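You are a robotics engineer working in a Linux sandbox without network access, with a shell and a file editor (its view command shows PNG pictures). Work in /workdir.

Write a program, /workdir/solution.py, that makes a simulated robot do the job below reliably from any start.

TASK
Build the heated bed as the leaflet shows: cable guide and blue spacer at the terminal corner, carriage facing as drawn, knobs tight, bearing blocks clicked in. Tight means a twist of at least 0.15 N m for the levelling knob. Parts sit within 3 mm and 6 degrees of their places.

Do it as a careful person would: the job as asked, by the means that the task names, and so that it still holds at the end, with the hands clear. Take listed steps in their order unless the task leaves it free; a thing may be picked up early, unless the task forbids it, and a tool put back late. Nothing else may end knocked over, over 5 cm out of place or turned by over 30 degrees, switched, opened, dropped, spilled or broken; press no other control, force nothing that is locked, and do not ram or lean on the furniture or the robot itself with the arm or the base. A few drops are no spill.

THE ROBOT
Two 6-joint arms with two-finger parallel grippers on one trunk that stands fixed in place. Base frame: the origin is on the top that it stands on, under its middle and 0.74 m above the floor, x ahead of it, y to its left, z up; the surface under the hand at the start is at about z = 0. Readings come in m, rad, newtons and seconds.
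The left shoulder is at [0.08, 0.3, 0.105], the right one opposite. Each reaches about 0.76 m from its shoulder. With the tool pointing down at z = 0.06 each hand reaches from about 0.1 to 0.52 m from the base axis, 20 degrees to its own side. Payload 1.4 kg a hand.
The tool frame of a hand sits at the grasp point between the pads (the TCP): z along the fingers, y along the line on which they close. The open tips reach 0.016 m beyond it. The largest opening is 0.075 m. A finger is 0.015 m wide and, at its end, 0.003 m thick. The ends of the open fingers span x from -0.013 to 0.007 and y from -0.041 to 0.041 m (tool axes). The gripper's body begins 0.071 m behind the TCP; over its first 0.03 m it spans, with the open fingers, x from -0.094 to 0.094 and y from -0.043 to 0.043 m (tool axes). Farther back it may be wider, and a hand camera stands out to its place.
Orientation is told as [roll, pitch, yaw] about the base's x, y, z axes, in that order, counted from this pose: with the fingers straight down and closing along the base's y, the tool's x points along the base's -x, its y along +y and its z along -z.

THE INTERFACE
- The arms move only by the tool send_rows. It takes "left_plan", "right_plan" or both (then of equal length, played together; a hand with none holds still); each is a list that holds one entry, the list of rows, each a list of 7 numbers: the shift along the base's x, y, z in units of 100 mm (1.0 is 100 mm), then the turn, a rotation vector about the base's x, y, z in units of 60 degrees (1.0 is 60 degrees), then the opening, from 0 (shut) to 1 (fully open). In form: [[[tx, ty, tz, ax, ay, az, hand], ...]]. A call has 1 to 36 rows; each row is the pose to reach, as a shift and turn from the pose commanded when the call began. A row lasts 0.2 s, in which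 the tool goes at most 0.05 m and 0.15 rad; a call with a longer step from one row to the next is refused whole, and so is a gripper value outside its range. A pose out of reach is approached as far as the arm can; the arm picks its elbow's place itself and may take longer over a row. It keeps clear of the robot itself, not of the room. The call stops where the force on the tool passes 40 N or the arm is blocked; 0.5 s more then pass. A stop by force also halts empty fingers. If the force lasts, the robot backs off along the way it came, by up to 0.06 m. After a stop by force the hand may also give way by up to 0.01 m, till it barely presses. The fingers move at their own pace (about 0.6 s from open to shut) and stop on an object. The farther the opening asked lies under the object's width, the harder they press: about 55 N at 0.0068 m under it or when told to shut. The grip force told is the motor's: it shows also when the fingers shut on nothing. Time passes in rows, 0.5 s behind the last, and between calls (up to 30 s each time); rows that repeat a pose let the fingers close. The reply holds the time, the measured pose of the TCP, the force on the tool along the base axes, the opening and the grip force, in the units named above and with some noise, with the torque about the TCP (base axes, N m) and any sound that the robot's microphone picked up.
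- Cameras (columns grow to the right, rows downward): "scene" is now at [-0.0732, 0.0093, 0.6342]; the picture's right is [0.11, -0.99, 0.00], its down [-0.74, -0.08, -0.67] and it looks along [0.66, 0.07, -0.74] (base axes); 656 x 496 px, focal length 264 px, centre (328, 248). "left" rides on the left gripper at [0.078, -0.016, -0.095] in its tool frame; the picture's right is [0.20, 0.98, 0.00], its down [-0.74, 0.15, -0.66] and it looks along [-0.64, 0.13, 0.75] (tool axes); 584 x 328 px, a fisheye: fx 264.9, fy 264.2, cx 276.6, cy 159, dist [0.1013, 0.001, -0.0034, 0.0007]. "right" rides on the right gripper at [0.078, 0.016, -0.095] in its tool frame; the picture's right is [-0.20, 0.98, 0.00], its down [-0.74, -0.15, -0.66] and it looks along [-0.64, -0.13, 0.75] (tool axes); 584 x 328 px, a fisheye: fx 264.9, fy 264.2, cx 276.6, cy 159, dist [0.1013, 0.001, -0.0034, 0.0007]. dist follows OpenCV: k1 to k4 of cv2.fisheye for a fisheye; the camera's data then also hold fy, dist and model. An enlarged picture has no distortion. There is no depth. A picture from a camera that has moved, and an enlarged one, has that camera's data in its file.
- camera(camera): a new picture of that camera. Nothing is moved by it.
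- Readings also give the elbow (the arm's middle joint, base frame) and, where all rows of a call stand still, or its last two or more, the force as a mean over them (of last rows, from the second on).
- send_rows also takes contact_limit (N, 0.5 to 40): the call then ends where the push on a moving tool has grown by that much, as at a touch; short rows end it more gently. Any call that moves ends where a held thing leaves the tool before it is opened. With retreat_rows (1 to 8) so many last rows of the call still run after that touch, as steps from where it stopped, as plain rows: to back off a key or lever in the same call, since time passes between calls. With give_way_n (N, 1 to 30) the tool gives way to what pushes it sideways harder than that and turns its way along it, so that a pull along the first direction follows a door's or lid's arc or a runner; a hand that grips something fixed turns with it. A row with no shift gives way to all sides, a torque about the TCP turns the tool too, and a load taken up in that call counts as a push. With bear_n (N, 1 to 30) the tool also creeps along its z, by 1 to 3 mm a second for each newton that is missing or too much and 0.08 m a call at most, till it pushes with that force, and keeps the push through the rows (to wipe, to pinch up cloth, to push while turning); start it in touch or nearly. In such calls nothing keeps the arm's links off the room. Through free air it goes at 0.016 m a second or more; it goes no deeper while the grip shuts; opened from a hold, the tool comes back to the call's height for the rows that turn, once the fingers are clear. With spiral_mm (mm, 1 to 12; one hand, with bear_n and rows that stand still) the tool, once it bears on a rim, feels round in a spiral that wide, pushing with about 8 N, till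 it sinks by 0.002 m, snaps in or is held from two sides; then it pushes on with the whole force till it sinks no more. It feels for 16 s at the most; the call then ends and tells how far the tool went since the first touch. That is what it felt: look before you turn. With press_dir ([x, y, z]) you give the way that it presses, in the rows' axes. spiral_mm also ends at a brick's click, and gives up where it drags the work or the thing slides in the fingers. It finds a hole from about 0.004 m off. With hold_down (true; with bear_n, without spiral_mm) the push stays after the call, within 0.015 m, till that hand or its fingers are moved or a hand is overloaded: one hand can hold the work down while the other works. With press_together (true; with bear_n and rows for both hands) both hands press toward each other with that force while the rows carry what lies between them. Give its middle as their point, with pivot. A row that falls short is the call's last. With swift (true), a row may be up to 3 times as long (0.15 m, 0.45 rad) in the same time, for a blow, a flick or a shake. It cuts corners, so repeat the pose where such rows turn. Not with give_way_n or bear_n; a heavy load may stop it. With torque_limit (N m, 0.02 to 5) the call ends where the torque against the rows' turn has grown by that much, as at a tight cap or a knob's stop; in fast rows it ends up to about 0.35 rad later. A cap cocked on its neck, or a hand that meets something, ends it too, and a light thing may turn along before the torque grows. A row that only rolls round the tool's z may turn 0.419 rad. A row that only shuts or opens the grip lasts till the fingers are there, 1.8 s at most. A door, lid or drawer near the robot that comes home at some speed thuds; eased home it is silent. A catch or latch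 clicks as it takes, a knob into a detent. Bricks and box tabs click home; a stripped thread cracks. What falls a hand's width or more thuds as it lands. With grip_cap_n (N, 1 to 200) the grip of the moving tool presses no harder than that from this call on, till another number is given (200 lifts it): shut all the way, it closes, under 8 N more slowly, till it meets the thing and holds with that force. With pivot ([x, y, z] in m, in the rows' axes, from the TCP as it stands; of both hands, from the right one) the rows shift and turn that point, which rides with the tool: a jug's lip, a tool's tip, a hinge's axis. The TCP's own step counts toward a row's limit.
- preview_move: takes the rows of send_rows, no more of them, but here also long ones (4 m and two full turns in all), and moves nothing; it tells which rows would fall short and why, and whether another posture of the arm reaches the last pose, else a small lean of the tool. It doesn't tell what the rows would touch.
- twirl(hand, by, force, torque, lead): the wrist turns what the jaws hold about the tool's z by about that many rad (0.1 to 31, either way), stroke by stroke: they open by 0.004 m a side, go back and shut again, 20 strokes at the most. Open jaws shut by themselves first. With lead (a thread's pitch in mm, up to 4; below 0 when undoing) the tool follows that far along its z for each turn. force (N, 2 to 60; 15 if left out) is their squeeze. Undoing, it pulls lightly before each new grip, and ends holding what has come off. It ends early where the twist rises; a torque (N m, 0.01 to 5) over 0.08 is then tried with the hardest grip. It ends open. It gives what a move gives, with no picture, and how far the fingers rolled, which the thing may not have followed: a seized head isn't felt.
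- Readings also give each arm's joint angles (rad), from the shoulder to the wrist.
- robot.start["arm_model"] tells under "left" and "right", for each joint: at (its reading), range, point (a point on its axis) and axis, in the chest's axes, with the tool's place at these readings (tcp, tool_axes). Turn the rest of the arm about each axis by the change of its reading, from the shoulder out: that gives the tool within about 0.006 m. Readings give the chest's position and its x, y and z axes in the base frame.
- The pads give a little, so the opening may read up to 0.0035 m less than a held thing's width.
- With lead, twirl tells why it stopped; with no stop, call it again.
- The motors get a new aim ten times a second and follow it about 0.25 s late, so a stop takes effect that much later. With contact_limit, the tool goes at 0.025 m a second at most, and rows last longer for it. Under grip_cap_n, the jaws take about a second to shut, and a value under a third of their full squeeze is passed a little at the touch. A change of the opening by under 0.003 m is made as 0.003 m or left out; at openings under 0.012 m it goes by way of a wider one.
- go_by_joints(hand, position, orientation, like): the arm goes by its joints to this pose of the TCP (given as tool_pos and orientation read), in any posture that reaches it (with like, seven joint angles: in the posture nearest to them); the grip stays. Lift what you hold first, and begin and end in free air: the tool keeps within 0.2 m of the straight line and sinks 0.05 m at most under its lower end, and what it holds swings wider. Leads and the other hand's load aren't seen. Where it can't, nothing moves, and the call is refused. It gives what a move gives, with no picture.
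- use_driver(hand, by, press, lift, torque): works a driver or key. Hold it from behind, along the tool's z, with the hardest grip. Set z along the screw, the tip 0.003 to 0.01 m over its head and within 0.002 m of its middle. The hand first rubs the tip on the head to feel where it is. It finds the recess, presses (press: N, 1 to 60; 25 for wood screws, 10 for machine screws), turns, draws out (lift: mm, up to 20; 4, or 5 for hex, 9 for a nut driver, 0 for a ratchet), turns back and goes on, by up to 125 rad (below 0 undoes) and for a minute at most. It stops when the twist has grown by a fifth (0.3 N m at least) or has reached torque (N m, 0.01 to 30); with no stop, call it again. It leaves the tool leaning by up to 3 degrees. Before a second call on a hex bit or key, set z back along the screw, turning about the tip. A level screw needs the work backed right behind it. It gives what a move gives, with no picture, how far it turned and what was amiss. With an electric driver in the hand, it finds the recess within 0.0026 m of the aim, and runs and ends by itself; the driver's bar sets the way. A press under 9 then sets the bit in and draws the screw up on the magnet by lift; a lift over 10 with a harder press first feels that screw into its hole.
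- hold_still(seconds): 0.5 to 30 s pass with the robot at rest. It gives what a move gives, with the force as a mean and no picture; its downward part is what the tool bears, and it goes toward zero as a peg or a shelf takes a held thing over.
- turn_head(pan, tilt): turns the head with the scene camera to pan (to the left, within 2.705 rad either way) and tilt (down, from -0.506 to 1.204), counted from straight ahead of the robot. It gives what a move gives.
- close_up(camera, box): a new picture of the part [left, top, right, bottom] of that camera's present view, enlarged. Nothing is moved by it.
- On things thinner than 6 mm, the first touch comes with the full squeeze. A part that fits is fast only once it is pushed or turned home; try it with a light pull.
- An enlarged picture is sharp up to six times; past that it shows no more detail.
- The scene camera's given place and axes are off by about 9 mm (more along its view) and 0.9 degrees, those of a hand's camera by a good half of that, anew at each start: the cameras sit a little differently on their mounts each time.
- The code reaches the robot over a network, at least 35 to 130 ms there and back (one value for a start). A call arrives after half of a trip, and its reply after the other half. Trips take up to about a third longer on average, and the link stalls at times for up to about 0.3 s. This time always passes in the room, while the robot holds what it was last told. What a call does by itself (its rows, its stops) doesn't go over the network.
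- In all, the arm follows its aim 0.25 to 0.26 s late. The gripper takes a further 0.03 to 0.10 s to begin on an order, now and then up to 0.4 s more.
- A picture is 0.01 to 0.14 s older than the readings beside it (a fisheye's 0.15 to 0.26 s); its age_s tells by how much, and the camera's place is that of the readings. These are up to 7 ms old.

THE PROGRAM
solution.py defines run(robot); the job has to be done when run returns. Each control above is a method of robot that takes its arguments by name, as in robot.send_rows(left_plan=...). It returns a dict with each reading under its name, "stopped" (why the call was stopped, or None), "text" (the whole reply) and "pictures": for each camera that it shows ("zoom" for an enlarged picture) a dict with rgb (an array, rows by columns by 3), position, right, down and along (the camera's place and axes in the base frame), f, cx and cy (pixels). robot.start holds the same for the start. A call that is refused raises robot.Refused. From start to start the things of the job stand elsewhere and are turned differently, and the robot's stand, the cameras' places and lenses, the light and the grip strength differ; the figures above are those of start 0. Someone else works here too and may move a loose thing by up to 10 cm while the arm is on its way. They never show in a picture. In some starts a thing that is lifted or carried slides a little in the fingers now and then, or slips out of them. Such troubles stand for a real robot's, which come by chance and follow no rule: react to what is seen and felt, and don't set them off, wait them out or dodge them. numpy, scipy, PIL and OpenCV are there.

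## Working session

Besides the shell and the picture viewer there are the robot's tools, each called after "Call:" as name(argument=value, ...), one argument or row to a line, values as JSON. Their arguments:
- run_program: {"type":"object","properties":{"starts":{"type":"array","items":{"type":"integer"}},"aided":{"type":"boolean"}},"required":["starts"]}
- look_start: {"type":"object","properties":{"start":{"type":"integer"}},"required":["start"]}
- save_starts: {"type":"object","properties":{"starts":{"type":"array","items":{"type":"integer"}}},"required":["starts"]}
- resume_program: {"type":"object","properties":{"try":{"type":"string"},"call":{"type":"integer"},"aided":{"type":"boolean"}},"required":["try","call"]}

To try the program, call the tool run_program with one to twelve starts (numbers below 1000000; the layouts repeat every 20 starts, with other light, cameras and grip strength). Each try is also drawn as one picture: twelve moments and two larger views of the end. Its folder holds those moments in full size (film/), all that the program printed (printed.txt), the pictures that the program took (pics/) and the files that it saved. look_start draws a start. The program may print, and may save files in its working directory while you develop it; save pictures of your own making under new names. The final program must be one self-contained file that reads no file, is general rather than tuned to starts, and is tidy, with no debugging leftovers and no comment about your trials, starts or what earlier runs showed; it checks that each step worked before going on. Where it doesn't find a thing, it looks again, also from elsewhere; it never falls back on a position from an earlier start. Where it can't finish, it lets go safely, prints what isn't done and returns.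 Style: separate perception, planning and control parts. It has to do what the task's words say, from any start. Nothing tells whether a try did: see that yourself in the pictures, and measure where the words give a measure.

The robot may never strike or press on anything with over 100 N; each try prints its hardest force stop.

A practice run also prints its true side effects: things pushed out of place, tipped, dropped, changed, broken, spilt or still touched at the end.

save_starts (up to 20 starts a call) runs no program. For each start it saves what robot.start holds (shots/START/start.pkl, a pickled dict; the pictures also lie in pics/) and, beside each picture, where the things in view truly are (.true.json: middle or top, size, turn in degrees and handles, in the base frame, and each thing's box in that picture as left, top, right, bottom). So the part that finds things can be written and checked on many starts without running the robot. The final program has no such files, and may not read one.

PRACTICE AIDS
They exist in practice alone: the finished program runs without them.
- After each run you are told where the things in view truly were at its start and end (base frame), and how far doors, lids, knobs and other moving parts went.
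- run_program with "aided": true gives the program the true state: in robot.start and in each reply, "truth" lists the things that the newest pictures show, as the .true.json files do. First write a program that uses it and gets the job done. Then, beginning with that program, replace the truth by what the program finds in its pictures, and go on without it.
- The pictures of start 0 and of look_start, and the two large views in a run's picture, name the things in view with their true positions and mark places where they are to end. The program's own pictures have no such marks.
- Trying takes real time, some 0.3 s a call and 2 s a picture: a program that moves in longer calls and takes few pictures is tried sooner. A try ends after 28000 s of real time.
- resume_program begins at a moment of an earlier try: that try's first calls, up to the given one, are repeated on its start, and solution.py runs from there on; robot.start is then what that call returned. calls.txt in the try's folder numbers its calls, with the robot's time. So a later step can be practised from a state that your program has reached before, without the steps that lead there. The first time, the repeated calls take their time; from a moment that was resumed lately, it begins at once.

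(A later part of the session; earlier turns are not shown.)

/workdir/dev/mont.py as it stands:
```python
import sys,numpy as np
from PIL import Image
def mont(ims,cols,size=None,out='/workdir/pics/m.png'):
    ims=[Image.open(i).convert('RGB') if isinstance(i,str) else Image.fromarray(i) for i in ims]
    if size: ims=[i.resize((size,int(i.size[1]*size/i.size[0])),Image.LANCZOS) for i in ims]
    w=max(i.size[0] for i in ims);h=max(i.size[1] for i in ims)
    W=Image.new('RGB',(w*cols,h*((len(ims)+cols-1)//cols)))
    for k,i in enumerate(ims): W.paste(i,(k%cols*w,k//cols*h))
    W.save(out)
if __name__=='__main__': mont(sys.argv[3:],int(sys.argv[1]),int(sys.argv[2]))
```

```bash
cd /workdir; cd runs/058_start218; python3 ../../dev/mont.py 4 400 d214_* d217_* d221_* d224_* d227_* d230_* d234_* d243_*; ls /workdir/pics/m.png
```

```text
/workdir/pics/m.png
```

View /workdir/pics/m.png

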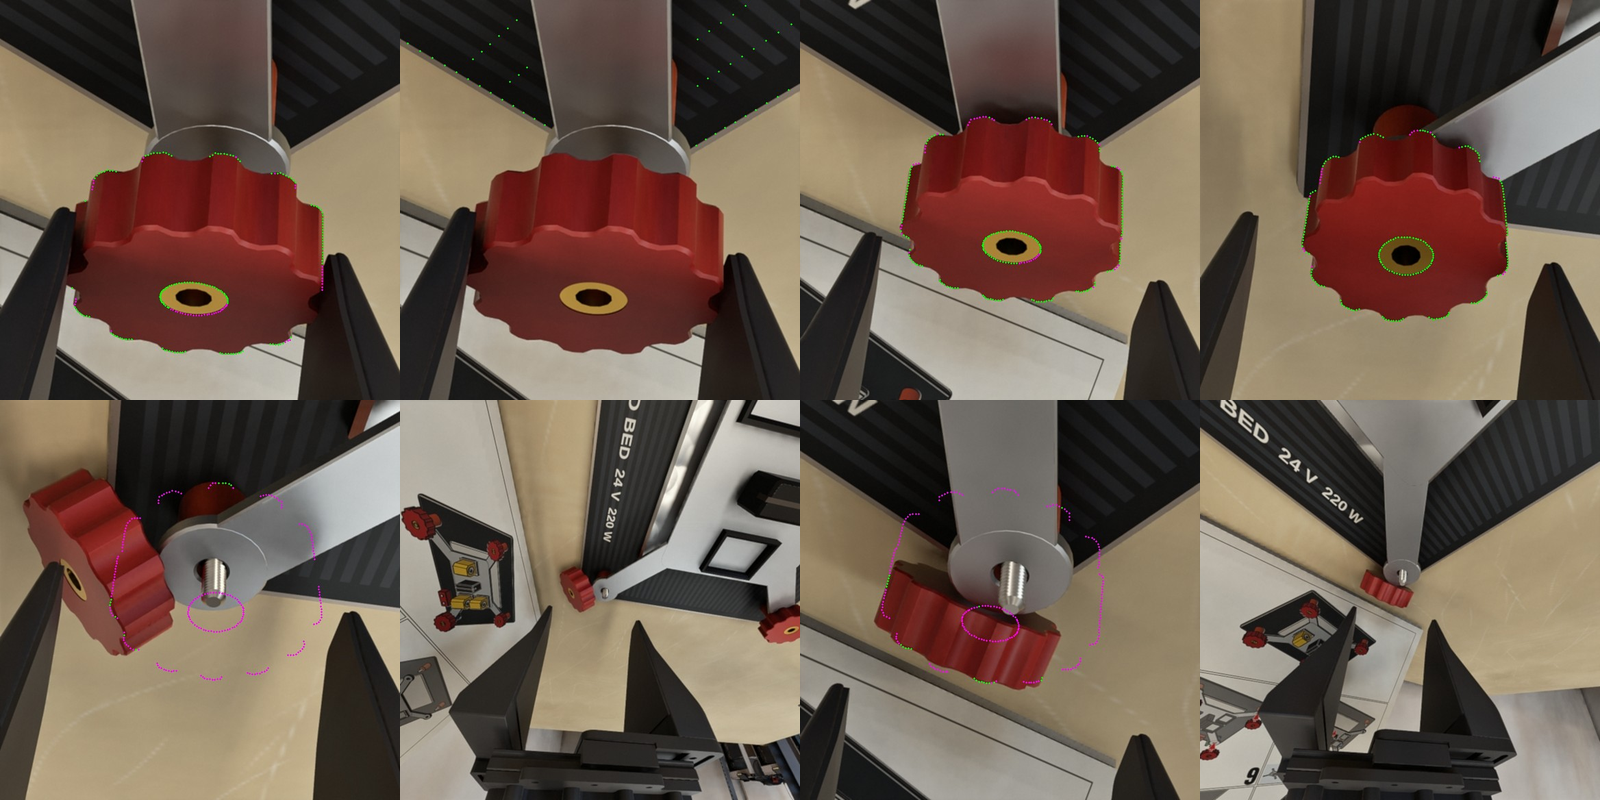

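```bash
cd /workdir; cat src/60_hand.py
```

```text
# ----------------------------------------------------------------------------
# Control
# ----------------------------------------------------------------------------

FULL_OPENING = 75 * MM
ROW_SHIFT, ROW_TURN, MOST_ROWS = 40 * MM, 0.142, 36
TOUCH = 5.5
WIDE_VIEW = [70, 0, 490, 260]
# Half the backlash of each joint; the weight of the arm holds the second and third to one side.
PLAY = np.array([0.17, 0, 0, 0.08, 0.13, 0.15]) * DEG
# How far each motor trails its command through friction, and how much more for each metre of reach.
DRAG, DRAG_BY_REACH = np.array([[0.26, 0.27, 0.48, 0.58, 0.55, 0.38], [0, 1.25, 0, 0, 0, 0]]) * DEG


def read_pose(reading, side):
    rotation = Rotation.from_euler("xyz", reading[side + "_orientation"]).as_matrix()
    return pose(reading[side + "_tool_pos"], rotation=rotation @ FINGERS_DOWN)


class Hand:
    """One arm with its gripper and camera, commanded in calibrated coordinates.

    Three sets of angles are kept: the aim that the motors were given, the motors
    as they read, and the joints, which follow the motors with some backlash.
    """

    def __init__(self, robot, side):
        self.robot, self.side = robot, side
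        self.lens = {key: value for key, value in robot.start["pictures"][side].items() if key != "rgb"}
        mount = invert(read_pose(robot.start, side)) @ camera_pose(self.lens)
        self.arm = Arm(robot.start["arm_model"][side], np.array(robot.start["chest position"]), mount)
        self.gains = white_balance(robot.start["pictures"][side]["rgb"][:120, 150:420])
        self.opening, self.load, self.parked, self.snaps = FULL_OPENING, None, False, 0
        self.joints, self.sag = self.arm.home, np.zeros(6)
        self.note(robot.start)
        self.aim = self.motors

    def note(self, reply):
        """Takes in the readings of a reply."""
        self.reply = reply  #dbg
        self.snaps += "snap" in str(reply.get("heard"))
        self.width = reply[self.side + "_gripper_width"]
        self.force = np.array(reply[self.side + "_contact_force"])
        self.twist = reply[self.side + "_ft_torque"][2]
        self.motors = np.array(reply[self.side + "_joint angles"])[JOINTS]
        self.sharpen(read_pose(reply, self.side))

    def sharpen(self, read_tool):
        """Refines the motors' rounded readings by the tool's read pose."""
        tool = self.arm.true_tool(self.motors) @ invert(self.arm.read_tool(self.motors)) @ read_tool
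        self.motors = self.arm.solve(tool, self.motors)[0][0]
        self.joints = np.clip(self.joints, self.motors - PLAY, self.motors + PLAY)

    @property
    def tool(self):
        return self.arm.true_tool(self.joints)

    @property
    def camera(self):
        return self.tool @ self.arm.mount

    @property
    def tips(self):
        return apply(self.tool, FINGER_TIP * UP)

    def holds(self):
        """Whether the fingers are still on their load."""
        return bool(self.load) and self.width > 0.5 * self.load.width and self.opening == 0

    def own_solids(self):
        """The fingers in the camera's frame."""
        return placed(fingers(self.width), invert(self.arm.mount))

    def picture(self, points=None):
        """The wide view, or a close-up of points on the bench, taken while the arm is at rest."""
        view = WIDE_VIEW if points is None else fisheye_box(self.lens, apply(invert(self.camera), points))
        for _ in range(3):
            before = self.tool
            picture = Picture(self.robot.close_up(camera=self.side, box=view)["pictures"]["zoom"], self.gains)
            self.sharpen(picture.read_pose @ invert(self.arm.read_mount))
            if np.linalg.norm(difference(self.tool, before)[:3]) < 0.4 * MM:
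                break
        return picture

    def rows(self, aims):
        """The plan for a list of aims; its turns run on past half a turn without a jump."""
        start, rows, last = self.arm.read_tool(self.aim), [], np.zeros(3)
        for tool in self.arm.read_tool(np.array(aims)):
            shift, turn = np.split(difference(tool, start), 2)
            last = min(turn, turn - 2 * np.pi * unit(turn), key=lambda other: np.linalg.norm(other - last))
            rows.append(np.r_[shift / 0.1, last / (60 * DEG), self.opening / FULL_OPENING].tolist())
        return {self.side + "_plan": [rows]}

    def send(self, aims, **options):
        """Sends one row for each aim; returns why the call was stopped, if it was."""
        try:
            reply = self.robot.send_rows(**self.rows(aims), **options)
        except self.robot.Refused as refusal:
            raise Trouble(f"the {self.side} hand's move was refused: {refusal}") from refusal
        self.note(reply)
        behind = difference(self.arm.read_tool(aims[-1]), self.arm.read_tool(self.motors))
        # Far behind its aim with nothing in the way, the arm has given that aim up.
        given_up = np.linalg.norm(behind * np.repeat([1, 0.2], 3)) > 0.12 and np.linalg.norm(self.force) < 14
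        short = given_up or "out of reach" in reply["text"]
        stopped = reply["stopped"] or ("the arm fell short" if short else None)
        self.aim = self.motors if stopped else aims[-1]
        trace(self, aims, options)  #dbg
        return stopped

    def permits(self, postures):
        """Whether the robot would let the arm go through these postures."""
        ahead = np.r_[postures[0][0], self.arm.home[1:5], postures[0][5]]
        try:
            text = self.robot.preview_move(**self.rows([*np.linspace(self.aim, ahead, 4)[1:], *postures]))["text"]
        except self.robot.Refused:
            return False
        short = re.search(r"fall short: row ([\d, ]+)", text)
        log("      preview", pstr(self.arm.true_tool(postures[-1])), text[:150])  #dbg
        return not short or max(map(int, re.findall(r"\d+", short[1]))) <= 3

    def drag(self, joints):
        return DRAG + DRAG_BY_REACH * ground_gap(self.arm.read_tool(joints), pose(self.arm.foot))

    def next_aim(self, aim, joints, target):
        """The aim that takes the joints on to a target.

        It leads each joint by its backlash and friction.  On a short way, where
        that lead is already there, the joint sticks and is pushed harder.
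        """
        way, band = target - joints, PLAY + self.drag(target)
        sense, short = np.sign(way) * (abs(way) > 0.03 * DEG), abs(way).max() < 2.5 * DEG
        led = target + self.sag + sense * band * np.where(abs(way) < 0.5 * DEG, 0.8, 1)
        pushed = aim + 0.65 * way
        if short:
            return np.where(sense * (led - pushed) > 0, led, pushed)
        return np.where(sense, led, np.clip(pushed, led - band, led + band))

    def line(self, start, end, pace):
        """The aims, one for each row, on the way from one aim to another."""
        probe = self.arm.read_tool(np.linspace(start, end, 9))
        steps = np.array([difference(b, a) for a, b in zip(probe, probe[1:])])
        longest = np.maximum(np.linalg.norm(steps[:, :3], axis=1) / ROW_SHIFT,
                             np.linalg.norm(steps[:, 3:], axis=1) / ROW_TURN).max()
        return list(np.linspace(start, end, 2 + int(8 * longest / pace))[1:])

    def follow(self, path, hold=0, pace=1.0, **options):
        """Moves along rows of joint angles; returns why it was stopped, if it was."""
        aims = [self.aim]
        for joints, target in zip([self.joints, *path], path):
            aims += self.line(aims[-1], self.next_aim(aims[-1], joints, target), pace)
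        aims += aims[-1:] * hold
        for first in range(1, len(aims), MOST_ROWS):
            stopped = self.send(aims[first:first + MOST_ROWS], **options)
            if stopped:
                return stopped
        self.sag += 0.5 * (abs(target - joints) > 2 * DEG) * (target - self.joints)
        return None

    def move(self, path, **options):
        """Moves along rows of joint angles, where nothing should be met."""
        stopped = self.follow(path, **options)
        if stopped:
            raise Trouble(f"the {self.side} hand was stopped: {stopped}")

    def shift(self, change, **options):
        """Moves the tool by a shift and a turn."""
        count = 1 + int(np.linalg.norm(change[:3]) / (25 * MM))
        tools = [advanced(self.tool, change * share) for share in np.arange(1, count + 1) / count]
        self.move(self.arm.postures(tools, self.joints), **options)

    def go(self, goal, **options):
        """Moves straight to a pose near by."""
        self.shift(difference(goal, self.tool), **options)

    def rise(self, height):
        """Lifts the fingertips straight up by most of the height; far out, the tool leans outward for it."""
        axis, tips = np.cross(unit((self.tool[:3, 3] - self.arm.foot) * [1, 1, 0]), UP), pose(FINGER_TIP * UP)
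        goals = np.array([advanced(self.tool @ tips, np.r_[share * height * UP, lean * DEG * axis]) @ invert(tips)
                          for share in (1, 0.7) for lean in (0, 2, 4, 7, 10, 15, 20, -5, -10)])
        room = self.arm.solve(goals, self.joints)[1]
        goal = goals[np.argmax(room >= min(0.04, room.max()))]
        for _ in range(3):
            if difference(goal, self.tool)[2] > 4 * MM:
                self.go(goal)

    def centre(self, goal, tolerance, calls, points=FINGER_TIP * UP, slack=np.inf):
        """Brings points of the tool over their goals, and to within slack of their height; returns whether they are."""
        for call in range(calls + 1):
            miss = difference(goal, self.tool)
            aside = np.linalg.norm((apply(goal, points) - apply(self.tool, points))[..., :2], axis=-1).max()
            if abs(miss[2]) < slack or miss[2] < 0 and self.force[2] > TOUCH:
                miss[2] = 0
            if aside < tolerance and not miss[2] or call == calls:
                return aside < tolerance and not miss[2]
            self.shift(miss)

    def lower(self, goal, step, push=TOUCH, play=0.0):
        """Sinks in steps to the goal, keeping over it within play; returns False if it meets something first."""
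        for _ in range(40):
            miss = difference(goal, self.tool)
            if miss[2] > -0.7 * MM:
                return True
            if self.force[2] > push:
                break
            aside = miss[:2] - unit(miss[:2]) * min(play, np.linalg.norm(miss[:2]))
            self.shift(np.r_[aside, max(-step, min(miss[2], -1.5 * MM)), miss[3:]])
        return False

    def press(self, goal, push):
        """Presses down harder and harder, keeping the goal's bearing; returns whether something snapped in."""
        before = self.snaps
        for _ in range(30):
            miss = difference(goal, self.tool)
            aside = miss[:2] - unit(miss[:2]) * min(MM, np.linalg.norm(miss[:2]))
            target = advanced(self.tool, np.r_[aside, -6 * MM, miss[3:]])
            stopped = self.send([self.aim + self.arm.postures(target, self.joints)[0] - self.joints])
            if stopped or self.snaps > before or self.force[2] > push:
                break
        self.relax()
        return self.snaps > before

    def relax(self):
        """Aims the motors at where they are, so that the tool presses on nothing."""
        self.send(self.line(self.aim, self.motors + self.sag, 0.6))

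    def grip(self, opening, **options):
        """Sets the fingers' opening and waits for them."""
        self.opening = float(np.clip(opening, 0, FULL_OPENING))
        self.send([self.aim], **options)


class Head:
    """The scene camera; its error on the mount is taken from a sight of the bed."""

    def __init__(self, robot):
        self.robot, self.error, self.gains = robot, np.eye(4), None

    def turn(self, pan, tilt):
        self.robot.turn_head(pan=float(pan), tilt=float(tilt))

    def wide(self):
        data = self.robot.camera(camera="scene")["pictures"]["scene"]
        if self.gains is None:
            plain = Picture(data, np.ones(3))
            cells = apply(invert(plain.read_pose), bench_grid())
            self.gains = white_balance(plain.colours(plain.pixels(cells))[plain.shows(cells)])
        return Picture(data, self.gains)

    def zoom(self, wide, middle, times):
        """A close-up around a pixel of the wide picture."""
        half = wide.size / times / 2
        middle = np.clip(middle, half, wide.size - half)
        view = [int(value) for value in np.r_[middle - half, middle + half]]
        return Picture(self.robot.close_up(camera="scene", box=view)["pictures"]["zoom"], self.gains)

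    def camera(self, picture):
        return picture.read_pose @ self.error
```

```bash
cd /workdir; grep -n "^leg\|TROUBLE\|CHECKPOINT\|^sweep\|  seat " runs/058_start230/log.txt | cut -c1-170 | head -120
```

```text
45:CHECKPOINT prepared calls 43 time 55.50 real 60
46:leg cable guide left 90 15.00 [232.0 -102.0 -0.0 | -75.0 0.0]  [437.7 160.9 4.0 | -80.5 0.0] 0.56 0.02
51:TROUBLE install the cable guide is not seen where it was 
52:CHECKPOINT trouble 48 calls 48 time 68.90 real 70
62:leg cable guide right 90 8.00 [189.7 -81.0 0.0 | -15.0 0.0] relay [202.6 -70.7 0.0 | -120.0 0.0] 0.90 0.67
78:CHECKPOINT held cable guide calls 72 time 98.00 real 112
96:leg cable guide left 90 15.00 [203.6 -70.8 0.0 | -120.1 0.0]  [437.7 160.9 4.0 | -80.5 0.0] 0.75 0.02
113:CHECKPOINT held cable guide calls 103 time 132.90 real 141
151:  seat cable guide [ 0.7  -0.1  -0.02  0.46  0.35 -0.01] 0.96
152:CHECKPOINT cable guide calls 133 time 154.90 real 166
156:leg blue spacer right 0 8.00 [220.7 -250.4 0.0 | 0.0 0.0] relay [260.0 -100.0 0.0 | 60.0 0.0] 0.89 0.90
177:CHECKPOINT held blue spacer calls 148 time 175.00 real 189
193:leg blue spacer left 0 15.00 [260.4 -99.2 0.0 | 60.1 0.0]  [438.3 160.9 8.0 | 9.5 0.0] 0.86 -0.34
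205:CHECKPOINT held blue spacer calls 176 time 208.00 real 216
241:  seat blue spacer [ 0.31 -0.67  0.52  1.05  0.2  -0.  ] 0.89
242:CHECKPOINT blue spacer calls 203 time 228.80 real 237
243:leg orange spacer 3 left 0 22.00 [332.7 -113.2 0.0 | 0.0 0.0]  [270.6 132.5 4.0 | -35.5 0.0] 0.54 0.04
256:CHECKPOINT held orange spacer 3 calls 217 time 243.10 real 250
344:  seat orange spacer 3 [-1.19 -0.97  0.86  0.55 -0.31  0.  ] 0.93
345:CHECKPOINT orange spacer 3 calls 284 time 292.00 real 302
346:leg orange spacer 1 right 0 28.00 [384.1 -97.9 -0.0 | 0.0 0.0]  [466.8 -6.7 4.0 | 39.7 0.0] 0.52 -0.11
362:CHECKPOINT held orange spacer 1 calls 301 time 314.80 real 322
413:  seat orange spacer 1 [ 1.44  3.23 28.05 -8.08 12.62 -0.12] 0.25
414:TROUBLE install the orange spacer 1 is not seen in its place 
415:CHECKPOINT trouble 339 calls 339 time 340.20 real 356
427:  seat orange spacer 1 [-0.95  0.83 28.31 -0.78  7.37 -0.03] 0.27
429:leg orange spacer 1 right 0 28.00 [256.9 -259.9 -0.0 | 0.0 0.0]  [466.8 -5.7 4.0 | 24.5 0.0] 0.48 -0.15
441:CHECKPOINT held orange spacer 1 calls 362 time 359.80 real 382
478:  seat orange spacer 1 [ 0.03 -0.05  0.11  0.3  -0.03  0.  ] 0.97
479:CHECKPOINT orange spacer 1 calls 393 time 380.80 real 410
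480:leg orange spacer 2 left 0 28.00 [475.2 -13.1 4.0 | 0.0 0.0]  [298.5 -33.4 4.0 | -50.5 0.0] -0.34 -0.10
500:leg orange spacer 2 right 180 42.00 [507.4 7.0 4.0 | 12.9 0.0] relay [260.0 -150.0 8.6 | -60.0 77.0] -0.50 -0.22
508:TROUBLE install the orange spacer is not seen where it was 
509:CHECKPOINT trouble 405 calls 405 time 413.60 real 440
514:leg orange spacer 2 right 0 28.00 [508.7 8.7 0.0 | 0.0 0.0]  [298.5 -33.4 4.0 | 54.5 0.0] -0.15 -0.12
527:leg orange spacer 2 right 180 28.00 [471.4 -3.9 0.0 | 0.0 0.0] relay [385.0 -100.0 0.0 | -150.0 0.0] -2.08 -0.98
543:CHECKPOINT held orange spacer 2 calls 432 time 439.40 real 466
560:leg orange spacer 2 right 0 8.00 [384.8 -100.7 0.0 | -149.9 0.0]  [298.5 -33.4 4.0 | 54.5 0.0] 0.94 0.31
575:CHECKPOINT held orange spacer 2 calls 464 time 467.20 real 491
611:  seat orange spacer 2 [-0.03  0.01  0.4  -0.18 -0.21 -0.  ] 1.00
612:CHECKPOINT orange spacer 2 calls 494 time 486.50 real 519
619:  seat cable guide [ 0.76 -0.34  0.22  0.19  0.59 -0.12] 0.99
620:leg carriage left 90 8.00 [316.0 372.0 0.0 | 25.0 0.0]  [367.5 62.9 22.0 | -80.7 0.0] 0.61 0.80
626:leg carriage left 90 8.00 [315.9 373.4 0.0 | -64.1 0.0]  [367.5 62.9 22.0 | -80.7 0.0] 0.91 0.80
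641:CHECKPOINT held carriage calls 518 time 518.80 real 548
678:  seat carriage [0.17 0.48 0.51 0.06 0.15 0.08] 0.76
679:CHECKPOINT carriage calls 548 time 542.70 real 577
683:leg knob 1 right 0 8.00 [376.4 -176.0 0.0 | 15.0 0.0] relay [210.0 -75.0 0.0 | 60.0 0.0] 0.92 0.94
697:CHECKPOINT held knob 1 calls 565 time 566.40 real 599
712:leg knob 1 left 0 8.00 [210.5 -75.6 0.0 | 60.0 0.0]  [437.4 160.2 25.0 | 39.3 0.0] 0.93 0.69
730:CHECKPOINT held knob 1 calls 596 time 601.00 real 627
757:  seat knob 1 [-0.08  0.18  5.14 -0.83 -0.55 30.03] 0.96
758:sweep left 30 8.00 3.67
893:  seat knob 1 [ 0.13  0.18  0.07 -0.91  0.25  5.02] 0.89
894:CHECKPOINT knob 1 calls 726 time 778.60 real 856
899:leg knob 4 right 0 8.00 [444.3 -202.6 0.0 | 0.0 0.0] relay [210.0 -25.0 0.0 | 60.0 0.0] 0.90 0.94
915:CHECKPOINT held knob 4 calls 744 time 804.30 real 878
929:leg knob 4 left 0 8.00 [210.6 -24.7 0.0 | 60.2 0.0]  [274.9 139.6 25.0 | -22.1 0.0] 0.94 0.91
944:CHECKPOINT held knob 4 calls 771 time 835.70 real 907
974:  seat knob 4 [-0.16 -0.17  5.49 -0.74  0.69  0.54] 0.96
975:sweep left 30 8.00 3.75
1091:  seat knob 4 [-0.21 -0.34  0.82 -0.85  0.52 -6.21] 0.95
1092:CHECKPOINT knob 4 calls 885 time 988.00 real 1184
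1093:leg knob 2 right 0 28.00 [341.8 -326.1 0.0 | 0.0 0.0]  [464.2 -4.9 25.0 | -23.0 0.0] 0.52 -0.43
1110:CHECKPOINT held knob 2 calls 901 time 1006.80 real 1207
1145:  seat knob 2 [-0.83 -0.31  1.15  0.03 -0.12 -6.04] 0.08
1146:TROUBLE install the knob 2 is not seen in its place 
1147:CHECKPOINT trouble 923 calls 923 time 1023.00 real 1244
1165:  seat knob 2 [-0.23  0.35  2.72 -0.71  0.18 -6.14] 0.09
1170:leg knob 2 right 180 35.00 [490.5 11.9 -0.0 | 15.0 0.0] relay [335.0 -100.0 0.0 | -150.0 0.0] -2.68 -1.18
1196:TROUBLE install the t3 knob is not seen where it was 
1197:CHECKPOINT trouble 943 calls 943 time 1059.20 real 1290
1203:leg knob 2 right 0 -12.00 [197.0 -314.9 -0.0 | 15.0 0.0]  [463.6 -4.8 25.0 | 156.8 0.0] 0.40 -0.58
1237:CHECKPOINT held knob 2 calls 963 time 1081.20 real 1318
1293:TROUBLE install the right hand was stopped: the arm fell short 
1294:CHECKPOINT trouble 1013 calls 1013 time 1124.70 real 1403
1321:leg knob 2 left 180 28.00 [490.9 20.7 -0.0 | 0.0 0.0] relay [335.0 -100.0 0.0 | 120.0 0.0] -2.95 -0.99
1333:leg knob 2 right 0 35.00 [485.1 19.9 4.0 | 0.6 0.0] relay [335.0 -100.0 0.0 | 30.0 0.0] -0.80 0.32
1341:leg knob 2 right 180 35.00 [485.4 20.2 0.0 | 29.6 0.0] relay [335.0 -100.0 0.0 | -150.0 0.0] -2.68 -1.18
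1355:TROUBLE install the knob has moved 
1356:CHECKPOINT trouble 1069 calls 1069 time 1189.80 real 1515
1361:leg knob 2 left 0 28.00 [481.1 40.1 4.0 | 15.0 0.0]  [463.7 -4.6 25.0 | -23.2 0.0] -0.71 0.35
1369:leg knob 2 right 0 35.00 [475.7 34.2 4.0 | 7.7 0.0] relay [335.0 -100.0 0.0 | 30.0 0.0] -1.29 0.32
1388:TROUBLE install the knob has moved 
1389:CHECKPOINT trouble 1099 calls 1099 time 1233.20 real 1572
1394:leg knob 2 left 0 28.00 [478.8 46.1 4.0 | 15.0 0.0]  [463.7 -4.6 25.0 | -23.2 0.0] -0.65 0.35
1402:leg knob 2 left 0 28.00 [472.3 36.3 4.0 | 37.7 0.0]  [463.7 -4.6 25.0 | -23.2 0.0] -1.61 0.35
1415:CHECKPOINT held knob 2 calls 1122 time 1263.90 real 1620
1448:  seat knob 2 [ 0.41  0.83  4.94 -0.29  0.07 -0.04] 0.94
1449:sweep right 15 22.00 1.20
1654:TROUBLE install the knob is not seen on its stud 
1655:CHECKPOINT trouble 1330 calls 1330 time 1480.80 real 1934
1674:  seat knob 2 [-0.    0.    2.25 -0.    0.   -0.  ] 0.00
1675:leg knob 2 left 0 28.00 [461.4 63.2 4.0 | 15.0 0.0]  [459.2 3.1 25.0 | -22.2 0.0] -0.65 0.47
1679:TROUBLE install the knob is not seen where it was 
1680:CHECKPOINT trouble 1345 calls 1345 time 1504.30 real 1960
1691:leg knob 2 right -45 35.00 [453.8 38.9 4.0 | 90.0 0.0] relay [235.0 -100.0 0.0 | 90.0 0.0] -1.76 -1.17
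1716:leg knob 2 right -30 42.00 [450.8 39.4 3.7 | 87.6 14.5] relay [210.0 50.0 0.0 | 120.0 0.0] -1.87 -1.41
1740:leg knob 2 right 150 35.00 [455.9 40.4 2.4 | -93.2 3.5] relay [385.0 -100.0 0.0 | -120.0 0.0] -1.20 -1.16
1766:leg knob 2 right -30 35.00 [456.1 41.1 4.0 | 86.0 0.0] relay [210.0 50.0 0.0 | 120.0 0.0] -1.22 -1.23
1790:leg knob 2 right 150 35.00 [456.3 41.2 4.0 | -93.9 0.0] relay [385.0 -100.0 0.0 | -120.0 0.0] -1.22 -1.16
1812:TROUBLE install no settled way to take the knob 
1813:CHECKPOINT trouble 1394 calls 1394 time 1667.20 real 2154
1818:leg knob 2 left 0 28.00 [476.4 58.1 4.0 | 0.0 0.0]  [458.9 3.0 25.0 | -22.5 0.0] -0.60 0.47
1823:TROUBLE install the knob is not seen where it was 
1824:CHECKPOINT trouble 1404 calls 1404 time 1688.20 real 2170
1829:leg knob 2 right 0 28.00 [465.8 27.7 4.0 | 15.0 0.0]  [458.9 3.0 25.0 | 37.5 0.0] -0.92 -0.60
1834:TROUBLE install the knob is not seen where it was 
1835:CHECKPOINT trouble 1414 calls 1414 time 1706.70 real 2185
1841:leg knob 2 left 0 28.00 [475.6 53.7 4.0 | 0.0 0.0]  [458.9 3.0 25.0 | -22.5 0.0] -0.70 0.47
1846:TROUBLE install the knob is not seen where it was 
1847:CHECKPOINT trouble 1425 calls 1425 time 1724.90 real 2200
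1858:leg knob 2 left 0 28.00 [465.5 46.0 4.0 | 0.0 0.0]  [458.9 3.0 25.0 | -22.5 0.0] -1.42 0.47
1883:leg knob 2 right -15 50.00 [450.5 38.3 4.8 | 87.5 14.8] relay [185.0 75.0 0.0 | 90.0 0.0] -2.14 -1.56
1917:CHECKPOINT held knob 2 calls 1467 time 1794.90 real 2278
1937:leg knob 2 left 0 28.00 [467.9 63.0 4.0 | 0.0 0.0]  [458.9 3.0 25.0 | -22.5 0.0] -0.95 0.47
1942:TROUBLE install the knob is not seen where it was 
1943:CHECKPOINT trouble 1491 calls 1491 time 1826.70 real 2305
1949:CHECKPOINT end calls 1497 time 1835.50 real 2313
```

```bash
cd /workdir; sed -n 362,428p runs/058_start230/log.txt | cut -c1-200
```

```text
CHECKPOINT held orange spacer 1 calls 301 time 314.80 real 322
   .302 t316.5 r n5 lag[ 0.2  1.4 -2.   1.8 -0.7 -0.3] at[461.3 -10.   83.2] y39.9 F[-5.9 -6.1 -2. ] w15.0/6 Tz-0.04   
   .303 t317.6 r n2 lag[-0.3  1.   0.  -0.2 -0.7 -0.2] at[461.7 -10.1  68.4] y40.0 F[0.4 1.  2. ] w15.0/6 Tz-0.06   
  fit orange spacer ['d110'] [468.2 -5.0 46.8 | 40.0 0.0] -> [467.4 -5.3 46.3 | 40.0 0.6] 0.88 75 [0.21 0.06 0.1 ]
  in tool [4.4 0.0 22.9 | -179.9 152.1] -> [5.3 0.4 22.9 | -179.9 152.1] [-0.78  0.35 -0.51 -0.6  -0.04  0.  ]
  fit heated bed ['d111'] [368.6 62.7 0.0 | -80.3 0.0] -> [368.4 64.2 0.6 | -80.6 0.4] 1.00 232 [0.07 0.11 0.26]
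  fit heated bed ['d112', 'd113'] [368.4 64.2 0.6 | -80.6 0.4] -> [368.4 64.2 0.5 | -80.6 0.4] 0.98 523 [0.04 0.07 0.14]
   .307 t319.3 r n2 lag[-0.2 -0.9  0.5 -0.7 -0.6  0.3] at[462.1  -9.8  62.3] y39.4 F[3.2 2.5 1.4] w15.0/7 Tz0.01   
  fit orange spacer ['d114'] [467.8 -4.9 39.8 | 39.3 0.4] -> [467.9 -4.9 39.7 | 39.3 0.1] 0.84 76 [0.2  0.06 0.09]
  in tool [5.3 0.4 22.9 | -179.9 152.1] -> [5.3 0.3 23.1 | -179.9 151.9] [ 0.1  -0.06 -0.09 -0.16  0.18  0.  ]
  fit heated bed ['d115'] [368.4 64.2 0.0 | -80.6 0.0] -> [368.4 64.0 1.1 | -80.4 0.5] 1.00 240 [0.07 0.11 0.24]
  fit heated bed ['d116', 'd117'] [368.4 64.0 1.1 | -80.4 0.5] -> [368.4 64.0 1.2 | -80.4 0.4] 0.98 527 [0.04 0.07 0.13]
   .311 t320.7 r n1 lag[-0.2 -1.   0.1 -0.4 -0.7 -0.2] at[460.9 -11.2  58.3] y39.7 F[ 3.9  2.6 -0.4] w15.0/7 Tz-0.09   
   .312 t321.6 r n1 lag[-0.2 -0.8 -0.8  0.3 -0.7 -0.1] at[463.8  -8.8  62.4] y39.8 F[6.8 5.5 0. ] w15.0/7 Tz-0.09   
   .313 t322.5 r n1 lag[-0.2  0.9 -0.8  0.8 -0.6  0.4] at[461.3 -10.1  60.1] y39.8 F[-7.2 -4.9 -1.4] w15.0/7 Tz-0.07   
   .314 t323.4 r n1 lag[-0.2  0.8 -0.8 -0.1  0.2  0.1] at[462.3  -9.7  59.6] y39.5 F[-8.  -6.8 -2.7] w15.0/7 Tz0.00   
   .315 t324.3 r n1 lag[-0.2 -0.6 -0.1  0.1 -0.7 -0.3] at[461.7 -10.3  58.2] y39.6 F[-2.4  0.1 -1.1] w15.0/6 Tz-0.14   
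   .316 t325.2 r n1 lag[-0.3 -0.5 -1.2  1.2 -0.6 -0.3] at[461.3 -10.5  58.9] y39.7 F[ 3.1  2.2 -0.8] w15.0/6 Tz-0.01   
  centred [  0.48   0.28 -30.85]
   .317 t326.0 r n1 lag[-0.2  0.8  0.1  0.2 -0.6 -0.3] at[463.1  -9.1  56.6] y39.7 F[2.  1.6 2.4] w15.0/6 Tz-0.03   
   .318 t327.0 r n1 lag[-0.2 -0.3  0.2 -0.  -0.4 -0.2] at[462.9  -9.3  57.6] y39.8 F[ 0.   0.6 -0.3] w15.0/7 Tz-0.05   
   .319 t327.8 r n1 lag[ 0.2  1.1 -0.7  1.   0.5  0.3] at[462.8  -9.4  56.9] y39.7 F[ 0.2 -0.2  0.4] w15.0/7 Tz0.05   
   .320 t328.7 r n1 lag[0.2 1.2 0.1 1.2 0.4 0.3] at[462.5  -9.3  56.7] y39.7 F[2.1 0.9 2. ] w15.0/6 Tz0.10   
   .321 t329.5 r n1 lag[ 0.1  1.2  0.2  1.3  0.4 -0.3] at[462.4  -9.3  56.5] y39.7 F[1.8 1.1 4.3] w15.0/7 Tz-0.02   
   .322 t330.4 r n1 lag[-0.3  1.3  0.2  1.3 -0.7 -0.3] at[462.5  -9.3  56.2] y39.7 F[-3.9 -2.8  1.8] w15.0/7 Tz-0.05   
   .323 t331.2 r n1 lag[-0.3  1.3  0.4  1.3 -0.7 -0.2] at[462.6  -9.3  56.3] y39.8 F[-0.6  0.4  2.8] w15.0/7 Tz-0.07   
   .324 t332.1 r n1 lag[-0.2  1.3  0.5  1.4 -0.4  0.4] at[462.7  -9.4  56.2] y39.8 F[0.  0.1 3. ] w15.0/6 Tz-0.07   
   .325 t332.9 r n1 lag[0.2 1.3 0.6 1.5 0.4 0.3] at[462.4  -9.6  55.9] y39.7 F[-1.1 -2.3  2.2] w15.0/7 Tz0.08   
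   .326 t333.8 r n1 lag[0.2 1.4 0.7 1.5 0.4 0.3] at[462.4  -9.5  56. ] y39.7 F[0.2 0.2 4.6] w15.0/6 Tz0.05   
   .327 t334.7 r n1 lag[ 0.2  1.4  0.9  1.4  0.6 -0.2] at[462.7  -9.3  56.3] y39.8 F[3.8 1.8 3.5] w15.0/6 Tz0.00   
   .328 t335.7 r n1 lag[ 0.1  1.4  0.9  1.8  0.5 -0.3] at[462.6  -9.2  55.1] y39.8 F[-5.3 -4.3  2.1] w15.0/6 Tz0.04   
  fit orange spacer ['d118'] [467.2 -4.6 32.4 | 39.7 0.7] -> [468.8 -3.7 32.8 | 39.7 0.4] 0.75 106 [0.15 0.04 0.06]
  in tool [5.3 0.3 23.1 | -179.9 151.9] -> [5.1 0.2 23.4 | -179.8 151.1] [ 1.8  -0.29  0.43  0.34  0.67 -0.  ]
  threaded [ 3.28 -0.02 -2.45  0.31  0.41  0.06]
   .331 t336.8 r n1 lag[ 0.1  1.6  1.2 -0.4  0.5  0.4] at[463.5  -8.6  55.1] y39.8 F[ 1.4 -0.3  6.2] w15.0/6 Tz0.04   
  down [ -1.72  -1.59 -27.02  -0.37   0.57  -0.09]
  fit orange spacer ['d119'] [468.6 -3.8 32.1 | 39.6 0.4] -> [469.9 -3.1 32.2 | 39.6 0.9] 0.66 83 [0.15 0.04 0.06]
  fit orange spacer ['d120'] [468.6 -3.8 32.1 | 39.6 0.4] -> [468.4 -3.9 33.1 | 39.7 2.6] 0.65 75 [0.15 0.04 0.09]
  fit orange spacer ['d121'] [468.6 -3.8 28.1 | 39.6 0.4] -> [471.4 -2.2 31.6 | 39.7 5.8] 0.64 79 [0.1  0.03 0.07]
  fit orange spacer ['d122'] [468.6 -3.8 35.1 | 39.6 0.4] -> [468.4 -3.9 33.1 | 39.7 2.7] 0.65 75 [0.15 0.04 0.09]
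  in tool [5.1 0.2 23.4 | -179.8 151.1] -> [5.0 -0.0 23.9 | -179.8 150.0] [ 1.49 -0.29  0.09 -0.71  1.08 -0.  ]
  threaded [ 3.9   0.04 -2.77 -0.78  0.41  0.09]
   .334 t338.1 r n1 lag[ 0.   0.5 -0.5  0.1 -0.1 -0.1] at[463.7  -8.4  57.2] y39.8 F[-0.6 -1.2 -0.7] w14.9/7 Tz-0.03   
   .335 t339.1 r n1 lag[-0.   0.5 -0.4  0.1 -0.2 -0.1] at[463.8  -8.4  57.1] y39.8 F[-2.  -1.2 -0.1] w21.9/0 Tz0.02   
   .336 t340.2 r n2 lag[ 0.   1.1 -0.7  0.8 -0.2 -0. ] at[463.9  -8.2  98.8] y39.8 F[-8.3 -6.9 -3.2] w21.9/0 Tz-0.01   
  fit heated bed ['d123'] [368.4 64.0 0.0 | -80.4 0.0] -> [367.9 64.2 0.2 | -80.5 0.3] 1.00 178 [0.08 0.13 0.36]
  fit heated bed ['d124', 'd125'] [367.9 64.2 0.2 | -80.5 0.3] -> [367.9 64.2 0.2 | -80.5 0.3] 0.99 372 [0.04 0.07 0.16]
  fit orange spacer ['d126'] [465.8 -5.6 4.0 | -80.5 0.3] -> [465.8 -5.6 4.0 | -80.5 0.3] 0.00 0 [1. 1. 2.]
  fit orange spacer ['d127'] [465.8 -5.6 7.0 | -80.5 0.3] -> [466.4 -10.3 4.4 | -80.5 3.2] 0.13 17 [0.67 2.2  2.11]
  fit orange spacer ['d128'] [465.8 -5.6 20.5 | -80.5 0.3] -> [465.8 -5.6 20.5 | -80.5 0.3] 0.00 0 [3. 3. 4.]
  fit orange spacer ['d129'] [465.8 -5.7 34.0 | -80.5 0.3] -> [469.2 -6.6 32.1 | -81.5 15.1] 0.25 44 [0.06 0.46 0.3 ]
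  seat orange spacer 1 [ 1.44  3.23 28.05 -8.08 12.62 -0.12] 0.25
TROUBLE install the orange spacer 1 is not seen in its place 
CHECKPOINT trouble 339 calls 339 time 340.20 real 356
   .340 t341.8 r n1 lag[-0.1  0.6 -0.7  0.4 -0.3  0.1] at[463.3  -8.7 100. ] y39.8 F[1.8 0.7 0.8] w21.9/0 Tz-0.01   
   .341 t342.9 r n1 lag[-0.   0.5 -0.6  0.2 -0.2  0. ] at[463.8  -8.3 100. ] y39.8 F[-2.8 -2.  -1.1] w27.9/0 Tz-0.01   
  parts d130 [('be', '[461.7 -123.1 0.0 | 60.0 0.0]'), ('or', '[507.4 8.4 0.0 | 0.0 0.0]')]
   .344 t345.1 r n2 lag[ 0.1  0.7  0.4 -0.1  0.3  0.4] at[459.3  -7.1  88.3] y24.6 F[-1.9 -2.   0. ] w23.8/0 Tz0.14   
   .345 t346.1 r n2 lag[-0.3 -0.7  0.1 -0.7 -0.6  0.4] at[457.4  -8.3  72.3] y24.6 F[1.6 2.1 0.2] w23.8/0 Tz0.00   
  fit heated bed ['d131'] [367.9 64.2 0.0 | -80.5 0.0] -> [368.9 64.2 0.9 | -80.5 0.6] 1.00 198 [0.07 0.14 0.36]
  fit heated bed ['d132', 'd133'] [368.9 64.2 0.9 | -80.5 0.6] -> [368.9 64.1 0.9 | -80.5 0.6] 0.98 418 [0.04 0.08 0.15]
  fit orange spacer ['d134'] [466.8 -5.7 5.1 | -80.5 0.6] -> [466.8 -5.7 5.1 | -80.5 0.6] 0.00 0 [1. 1. 2.]
  fit orange spacer ['d135'] [466.7 -5.7 8.1 | -80.5 0.6] -> [466.7 -5.7 8.1 | -80.5 0.6] 0.00 0 [3. 3. 4.]
  fit orange spacer ['d136'] [466.6 -5.8 21.6 | -80.5 0.6] -> [468.0 -3.4 23.4 | -80.6 7.3] 0.11 18 [0.24 2.55 1.41]
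  fit orange spacer ['d137'] [466.5 -5.9 35.1 | -80.5 0.6] -> [467.2 -4.8 33.4 | -80.5 7.7] 0.27 36 [0.18 2.5  1.82]
  seat orange spacer 1 [-0.95  0.83 28.31 -0.78  7.37 -0.03] 0.27
      preview [245.9 -260.7 14.4 | 180.0 152.0] every row is in reach
```

```bash
cd /workdir; sed -n 476,545p runs/058_start230/log.txt | cut -c1-200
```

```text
  fit heated bed ['d151', 'd152'] [368.3 64.4 1.2 | -80.5 0.6] -> [368.3 64.4 1.3 | -80.5 0.5] 0.99 396 [0.04 0.08 0.13]
  fit orange spacer ['d153'] [466.1 -5.5 5.4 | -80.5 0.5] -> [466.1 -5.5 5.5 | -80.5 0.7] 0.97 114 [0.02 0.1  0.1 ]
  seat orange spacer 1 [ 0.03 -0.05  0.11  0.3  -0.03  0.  ] 0.97
CHECKPOINT orange spacer 1 calls 393 time 380.80 real 410
leg orange spacer 2 left 0 28.00 [475.2 -13.1 4.0 | 0.0 0.0]  [298.5 -33.4 4.0 | -50.5 0.0] -0.34 -0.10
   .394 t388.9 r n24 lag[-0.7 -0.6  0.4  0.7 -0.8 -0.6] at[ 136.8 -506.6  152.5] y-69.7 F[ 2.8 -3.3  1.6] w22.3/0 Tz-0.12   
   .395 t394.5 l n24 lag[ 0.3  1.  -1.2 -0.1 -0.  -0.3] at[472.3  -5.4  82.9] y-45.2 F[ 0.1  0.2 -0.1] w30.3/0 Tz0.06   
   .396 t395.6 l n2 lag[ 0.2 -0.7  0.3 -0.6  0.4  0.3] at[471.6  -6.2  69.2] y-44.8 F[ 4.3 -2.5  1.1] w30.3/0 Tz-0.03   
  parts d154 [('kn', '[447.9 -215.4 0.0 | 0.0 0.0]'), ('be', '[454.8 -131.6 -0.0 | 90.0 0.0]'), ('be', '[490.5 -312.9 -0.0 | 0.0 0.0]'), ('or', '[508.7 6.4 0.0 | 0.0 0.0]')]
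  fit orange spacer ['d155'] [475.2 -13.1 4.0 | 0.0 0.0] -> [475.2 -13.1 4.0 | 0.0 0.0] 0.00 0 [4. 4. 2.]
  fit orange spacer ['d156'] [475.2 -13.1 4.0 | 0.0 0.0] -> [475.2 -13.1 4.0 | 0.0 0.0] 0.00 0 [5. 5. 6.]
  fit orange spacer ['d157'] [475.2 -13.1 4.0 | 0.0 0.0] -> [475.2 -13.1 4.0 | 0.0 0.0] 0.00 0 [5. 5. 6.]
  fit orange spacer ['d158'] [465.8 -7.7 4.0 | 0.0 0.0] -> [465.3 -7.2 6.0 | 0.0 0.4] 0.80 177 [0.04 0.03 0.06]
  fit orange spacer ['d159'] [465.3 -7.2 6.0 | 0.0 0.4] -> [465.3 -7.2 6.1 | 0.0 1.1] 0.79 177 [0.04 0.03 0.07]
  fit orange spacer ['d160'] [465.8 -7.7 4.0 | 0.0 0.0] -> [465.3 -7.2 6.1 | 0.0 1.1] 0.79 177 [0.04 0.03 0.07]
  fit orange spacer ['d161'] [499.4 6.8 4.0 | 0.0 0.0] -> [494.7 10.1 2.2 | -0.0 0.1] 0.35 23 [1.82 1.01 1.59]
  fit orange spacer ['d162'] [494.7 10.1 2.2 | -0.0 0.1] -> [499.3 13.8 3.6 | -2.1 21.3] 0.45 36 [2.15 2.28 2.35]
  fit orange spacer ['d163'] [499.4 6.8 4.0 | 0.0 0.0] -> [501.7 11.8 1.7 | -1.9 20.3] 0.45 34 [1.8  1.85 2.16]
  fit t0 orange spacer ['d164'] [467.1 -8.8 4.0 | 135.0 0.0] -> [465.0 -7.0 7.5 | 135.3 0.0] 0.74 102 [0.14 0.04 0.12]
  fit t0 orange spacer ['d165'] [467.1 -8.8 4.0 | -45.0 0.0] -> [465.0 -7.0 7.5 | -44.7 0.0] 0.74 102 [0.14 0.04 0.12]
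  fit t0 orange spacer ['d166'] [465.0 -7.0 7.5 | 135.3 0.0] -> [465.1 -7.0 7.4 | 135.2 0.7] 0.74 103 [0.23 0.22 0.16]
  fit t0 orange spacer ['d167'] [467.1 -8.8 4.0 | 135.0 0.0] -> [465.1 -7.3 7.3 | 135.2 1.5] 0.76 105 [0.22 0.22 0.16]
  fit t0 orange spacer ['d168'] [501.2 7.1 4.0 | 60.0 0.0] -> [507.4 7.0 1.8 | 12.9 0.0] 1.00 55 [0.46 0.42 0.5 ]
  fit t0 orange spacer ['d169'] [501.2 7.1 4.0 | -120.0 0.0] -> [507.4 7.1 1.8 | -167.1 0.0] 1.00 54 [0.47 0.43 0.51]
leg orange spacer 2 right 180 42.00 [507.4 7.0 4.0 | 12.9 0.0] relay [260.0 -150.0 8.6 | -60.0 77.0] -0.50 -0.22
   .400 t406.4 l n24 lag[-0.2 -0.6  0.3  0.9  0.5  0.4] at[134.  508.8 150.9] y70.1 F[2.4 2.7 2.4] w30.3/0 Tz0.04   
   .401 t412.6 r n27 lag[-0.3  0.8 -0.7 -0.8  0.2  0.1] at[495.1   5.6  76.6] y12.9 F[-7.1 -6.7 -2.3] w30.3/0 Tz0.07   
   .402 t413.6 r n2 lag[-0.8  0.9  0.2 -0.3 -0.9 -0.8] at[497.2   6.6  63.3] y12.9 F[-0.8  0.7  1.3] w30.3/0 Tz0.00   
  parts d170 [('or', '[505.6 8.3 0.0 | 0.0 0.0]')]
  fit orange spacer ['d171'] [505.6 8.3 0.0 | 0.0 0.0] -> [514.3 8.9 -4.8 | -0.0 0.1] 0.30 50 [0.23 0.07 0.12]
  fit orange spacer ['d172'] [514.3 8.9 -4.8 | -0.0 0.1] -> [515.4 8.7 -2.5 | 0.5 27.4] 0.54 89 [0.15 0.04 0.32]
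  fit orange spacer ['d173'] [505.6 8.3 0.0 | 0.0 0.0] -> [515.4 8.7 -2.4 | 0.5 27.4] 0.54 89 [0.16 0.04 0.32]
TROUBLE install the orange spacer is not seen where it was 
CHECKPOINT trouble 405 calls 405 time 413.60 real 440
   .406 t415.4 r n1 lag[-0.5 -0.  -0.3 -0.1 -0.5 -0.4] at[497.5   6.5  64. ] y12.9 F[-3.2 -2.1 -1. ] w30.3/0 Tz-0.04   
   .407 t416.4 r n1 lag[-0.5 -0.1 -0.3 -0.1 -0.5 -0.4] at[497.6   6.6  64.1] y12.9 F[-3.8 -2.4 -1.9] w36.3/0 Tz0.00   
   .408 t417.3 r n1 lag[-0.4 -1.  -0.7  0.5 -0.4 -0.3] at[497.    6.1  70.6] y12.9 F[-1.9  0.2 -3.2] w36.3/0 Tz0.01   
  parts d174 [('or', '[508.7 8.7 0.0 | 0.0 0.0]')]
leg orange spacer 2 right 0 28.00 [508.7 8.7 0.0 | 0.0 0.0]  [298.5 -33.4 4.0 | 54.5 0.0] -0.15 -0.12
   .411 t420.5 r n3 lag[-0.4  1.3 -2.3  1.4 -0.7 -0.4] at[501.8   3.3  73.9] y14.9 F[-11.1  -8.4  -4.4] w29.3/0 Tz-0.08   
   .412 t421.6 r n2 lag[ 0.2 -1.5  0.  -0.7 -0.1  0.1] at[503.1   3.8  59.4] y14.8 F[6.2 4.1 0.8] w29.3/0 Tz0.04   
  parts d175 [('or', '[511.7 10.4 0.0 | 0.0 0.0]')]
  fit orange spacer ['d176'] [511.7 10.4 0.0 | 0.0 0.0] -> [511.3 10.0 0.5 | 0.0 1.0] 0.55 111 [0.11 0.03 0.1 ]
  fit orange spacer ['d177'] [511.3 10.0 0.5 | 0.0 1.0] -> [510.4 9.9 2.7 | 0.1 11.1] 0.56 113 [0.13 0.03 0.23]
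  fit orange spacer ['d178'] [511.7 10.4 0.0 | 0.0 0.0] -> [510.4 9.9 2.6 | 0.0 10.9] 0.57 115 [0.12 0.03 0.22]
  fit orange spacer ['d179'] [476.1 -3.5 0.0 | 0.0 0.0] -> [471.4 -3.9 2.8 | 0.0 0.2] 0.90 27 [1.21 0.16 1.26]
  fit orange spacer ['d180'] [511.4 10.2 0.0 | 0.0 0.0] -> [511.3 10.0 0.5 | 0.0 1.0] 0.55 111 [0.11 0.03 0.1 ]
  fit orange spacer ['d181'] [511.3 10.0 0.5 | 0.0 1.0] -> [510.4 9.9 2.7 | 0.1 11.1] 0.56 113 [0.13 0.03 0.23]
  fit orange spacer ['d182'] [511.4 10.2 0.0 | 0.0 0.0] -> [510.4 9.9 2.7 | -0.0 11.1] 0.56 114 [0.13 0.03 0.23]
  fit t0 orange spacer ['d183'] [513.2 10.6 0.0 | 15.0 0.0] -> [509.7 10.1 3.0 | 13.3 0.3] 0.97 154 [0.12 0.04 0.08]
  fit t0 orange spacer ['d184'] [513.2 10.6 0.0 | -165.0 0.0] -> [509.7 10.1 3.0 | -166.7 0.3] 0.97 153 [0.12 0.04 0.08]
leg orange spacer 2 right 180 28.00 [471.4 -3.9 0.0 | 0.0 0.0] relay [385.0 -100.0 0.0 | -150.0 0.0] -2.08 -0.98
   .416 t427.3 r n2 lag[ 0.1 -1.6  1.2 -1.   0.5  0.3] at[470.8  -3.2  81.5] y15.2 F[8.4 7.2 2.3] w29.3/0 Tz0.09   
   .417 t428.4 r n2 lag[ 0.  -1.3  0.3 -0.5  0.5  0.2] at[468.5  -5.   63.4] y15.2 F[5.5 4.  1.6] w29.3/0 Tz0.07   
  parts d185 [('be', '[458.5 -124.3 -0.0 | 90.0 0.0]'), ('be', '[625.4 -243.6 -0.0 | 105.0 0.0]'), ('or', '[509.8 9.7 0.0 | 0.0 0.0]')]
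  fit orange spacer ['d186'] [471.4 -3.9 0.0 | 0.0 0.0] -> [466.8 -5.1 5.8 | -0.0 0.3] 1.00 144 [0.06 0.01 0.06]
   .421 t429.9 r n1 lag[ 0.1 -1.3  0.2 -0.3  0.5  0.3] at[464.5  -6.5  48.2] y15.2 F[3.9 1.4 1.7] w29.3/0 Tz0.07   
   .422 t430.7 r n1 lag[ 0.   0.4  0.3 -0.2  0.2  0.3] at[464.6  -5.6  40.3] y15.1 F[1.9 1.3 3.3] w29.3/0 Tz0.07   
   .423 t431.6 r n1 lag[-0.   0.6  0.6 -0.6 -0.6  0. ] at[463.7  -4.8  35.2] y14.9 F[0.8 0.8 2.5] w29.3/0 Tz0.01   
   .424 t432.4 r n1 lag[-0.2  0.7  0.3 -0.4  0.4 -0.2] at[464.8  -7.3  32.4] y15.1 F[0.7 0.1 0.6] w29.3/0 Tz0.00   
   .425 t433.3 r n1 lag[ 0.1  0.8  0.2 -0.2  0.4  0.3] at[464.7  -7.4  31.4] y15.1 F[-2.3 -2.5  1.4] w29.3/0 Tz0.03   
   .426 t434.1 r n1 lag[ 0.2  0.9 -0.8  0.9  0.4  0.5] at[464.6  -7.   32. ] y15.1 F[0.5 0.2 0. ] w29.3/0 Tz0.05   
   .427 t435.0 r n1 lag[ 0.2  1.  -1.1  1.2  0.4  0.5] at[463.8  -6.1  31.6] y15.1 F[0.7 0.  0.2] w29.3/0 Tz0.07   
  fit orange spacer ['d187'] [466.8 -5.1 5.8 | -165.0 0.0] -> [465.8 -5.2 4.5 | -165.0 0.2] 0.72 157 [0.07 0.01 0.04]
   .430 t437.7 r n1 lag[ 0.1  0.8 -0.6  0.6  0.1  0.2] at[463.3  -6.   31.6] y14.8 F[-1.9 -2.  -0.5] w15.4/7 Tz0.01 {'grip_cap_n': 4}  
   .431 t438.5 r n1 lag[-0.  -1.2 -1.5  1.3 -0.   0.1] at[462.3  -6.9  44.5] y14.8 F[ 4.3  3.1 -2.2] w15.4/7 Tz0.06   
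   .432 t439.4 r n1 lag[-0.5 -0.9 -1.5  1.2 -0.8  0. ] at[462.9  -6.5  50. ] y14.7 F[-1.3 -0.6 -0.7] w15.4/7 Tz-0.04   
CHECKPOINT held orange spacer 2 calls 432 time 439.40 real 466
   .433 t441.2 r n6 lag[-0.5 -0.3  0.3  0.  -0.9 -0.6] at[ 385.  -100.6   52.2] y29.8 F[1.5 1.3 1.1] w15.4/7 Tz-0.05   
   .434 t442.3 r n2 lag[-0.   0.3  0.6 -0.4 -0.6  0.1] at[ 385.1 -100.1   42.3] y29.9 F[ 0.7 -0.6  2.1] w15.4/7 Tz-0.01   
```

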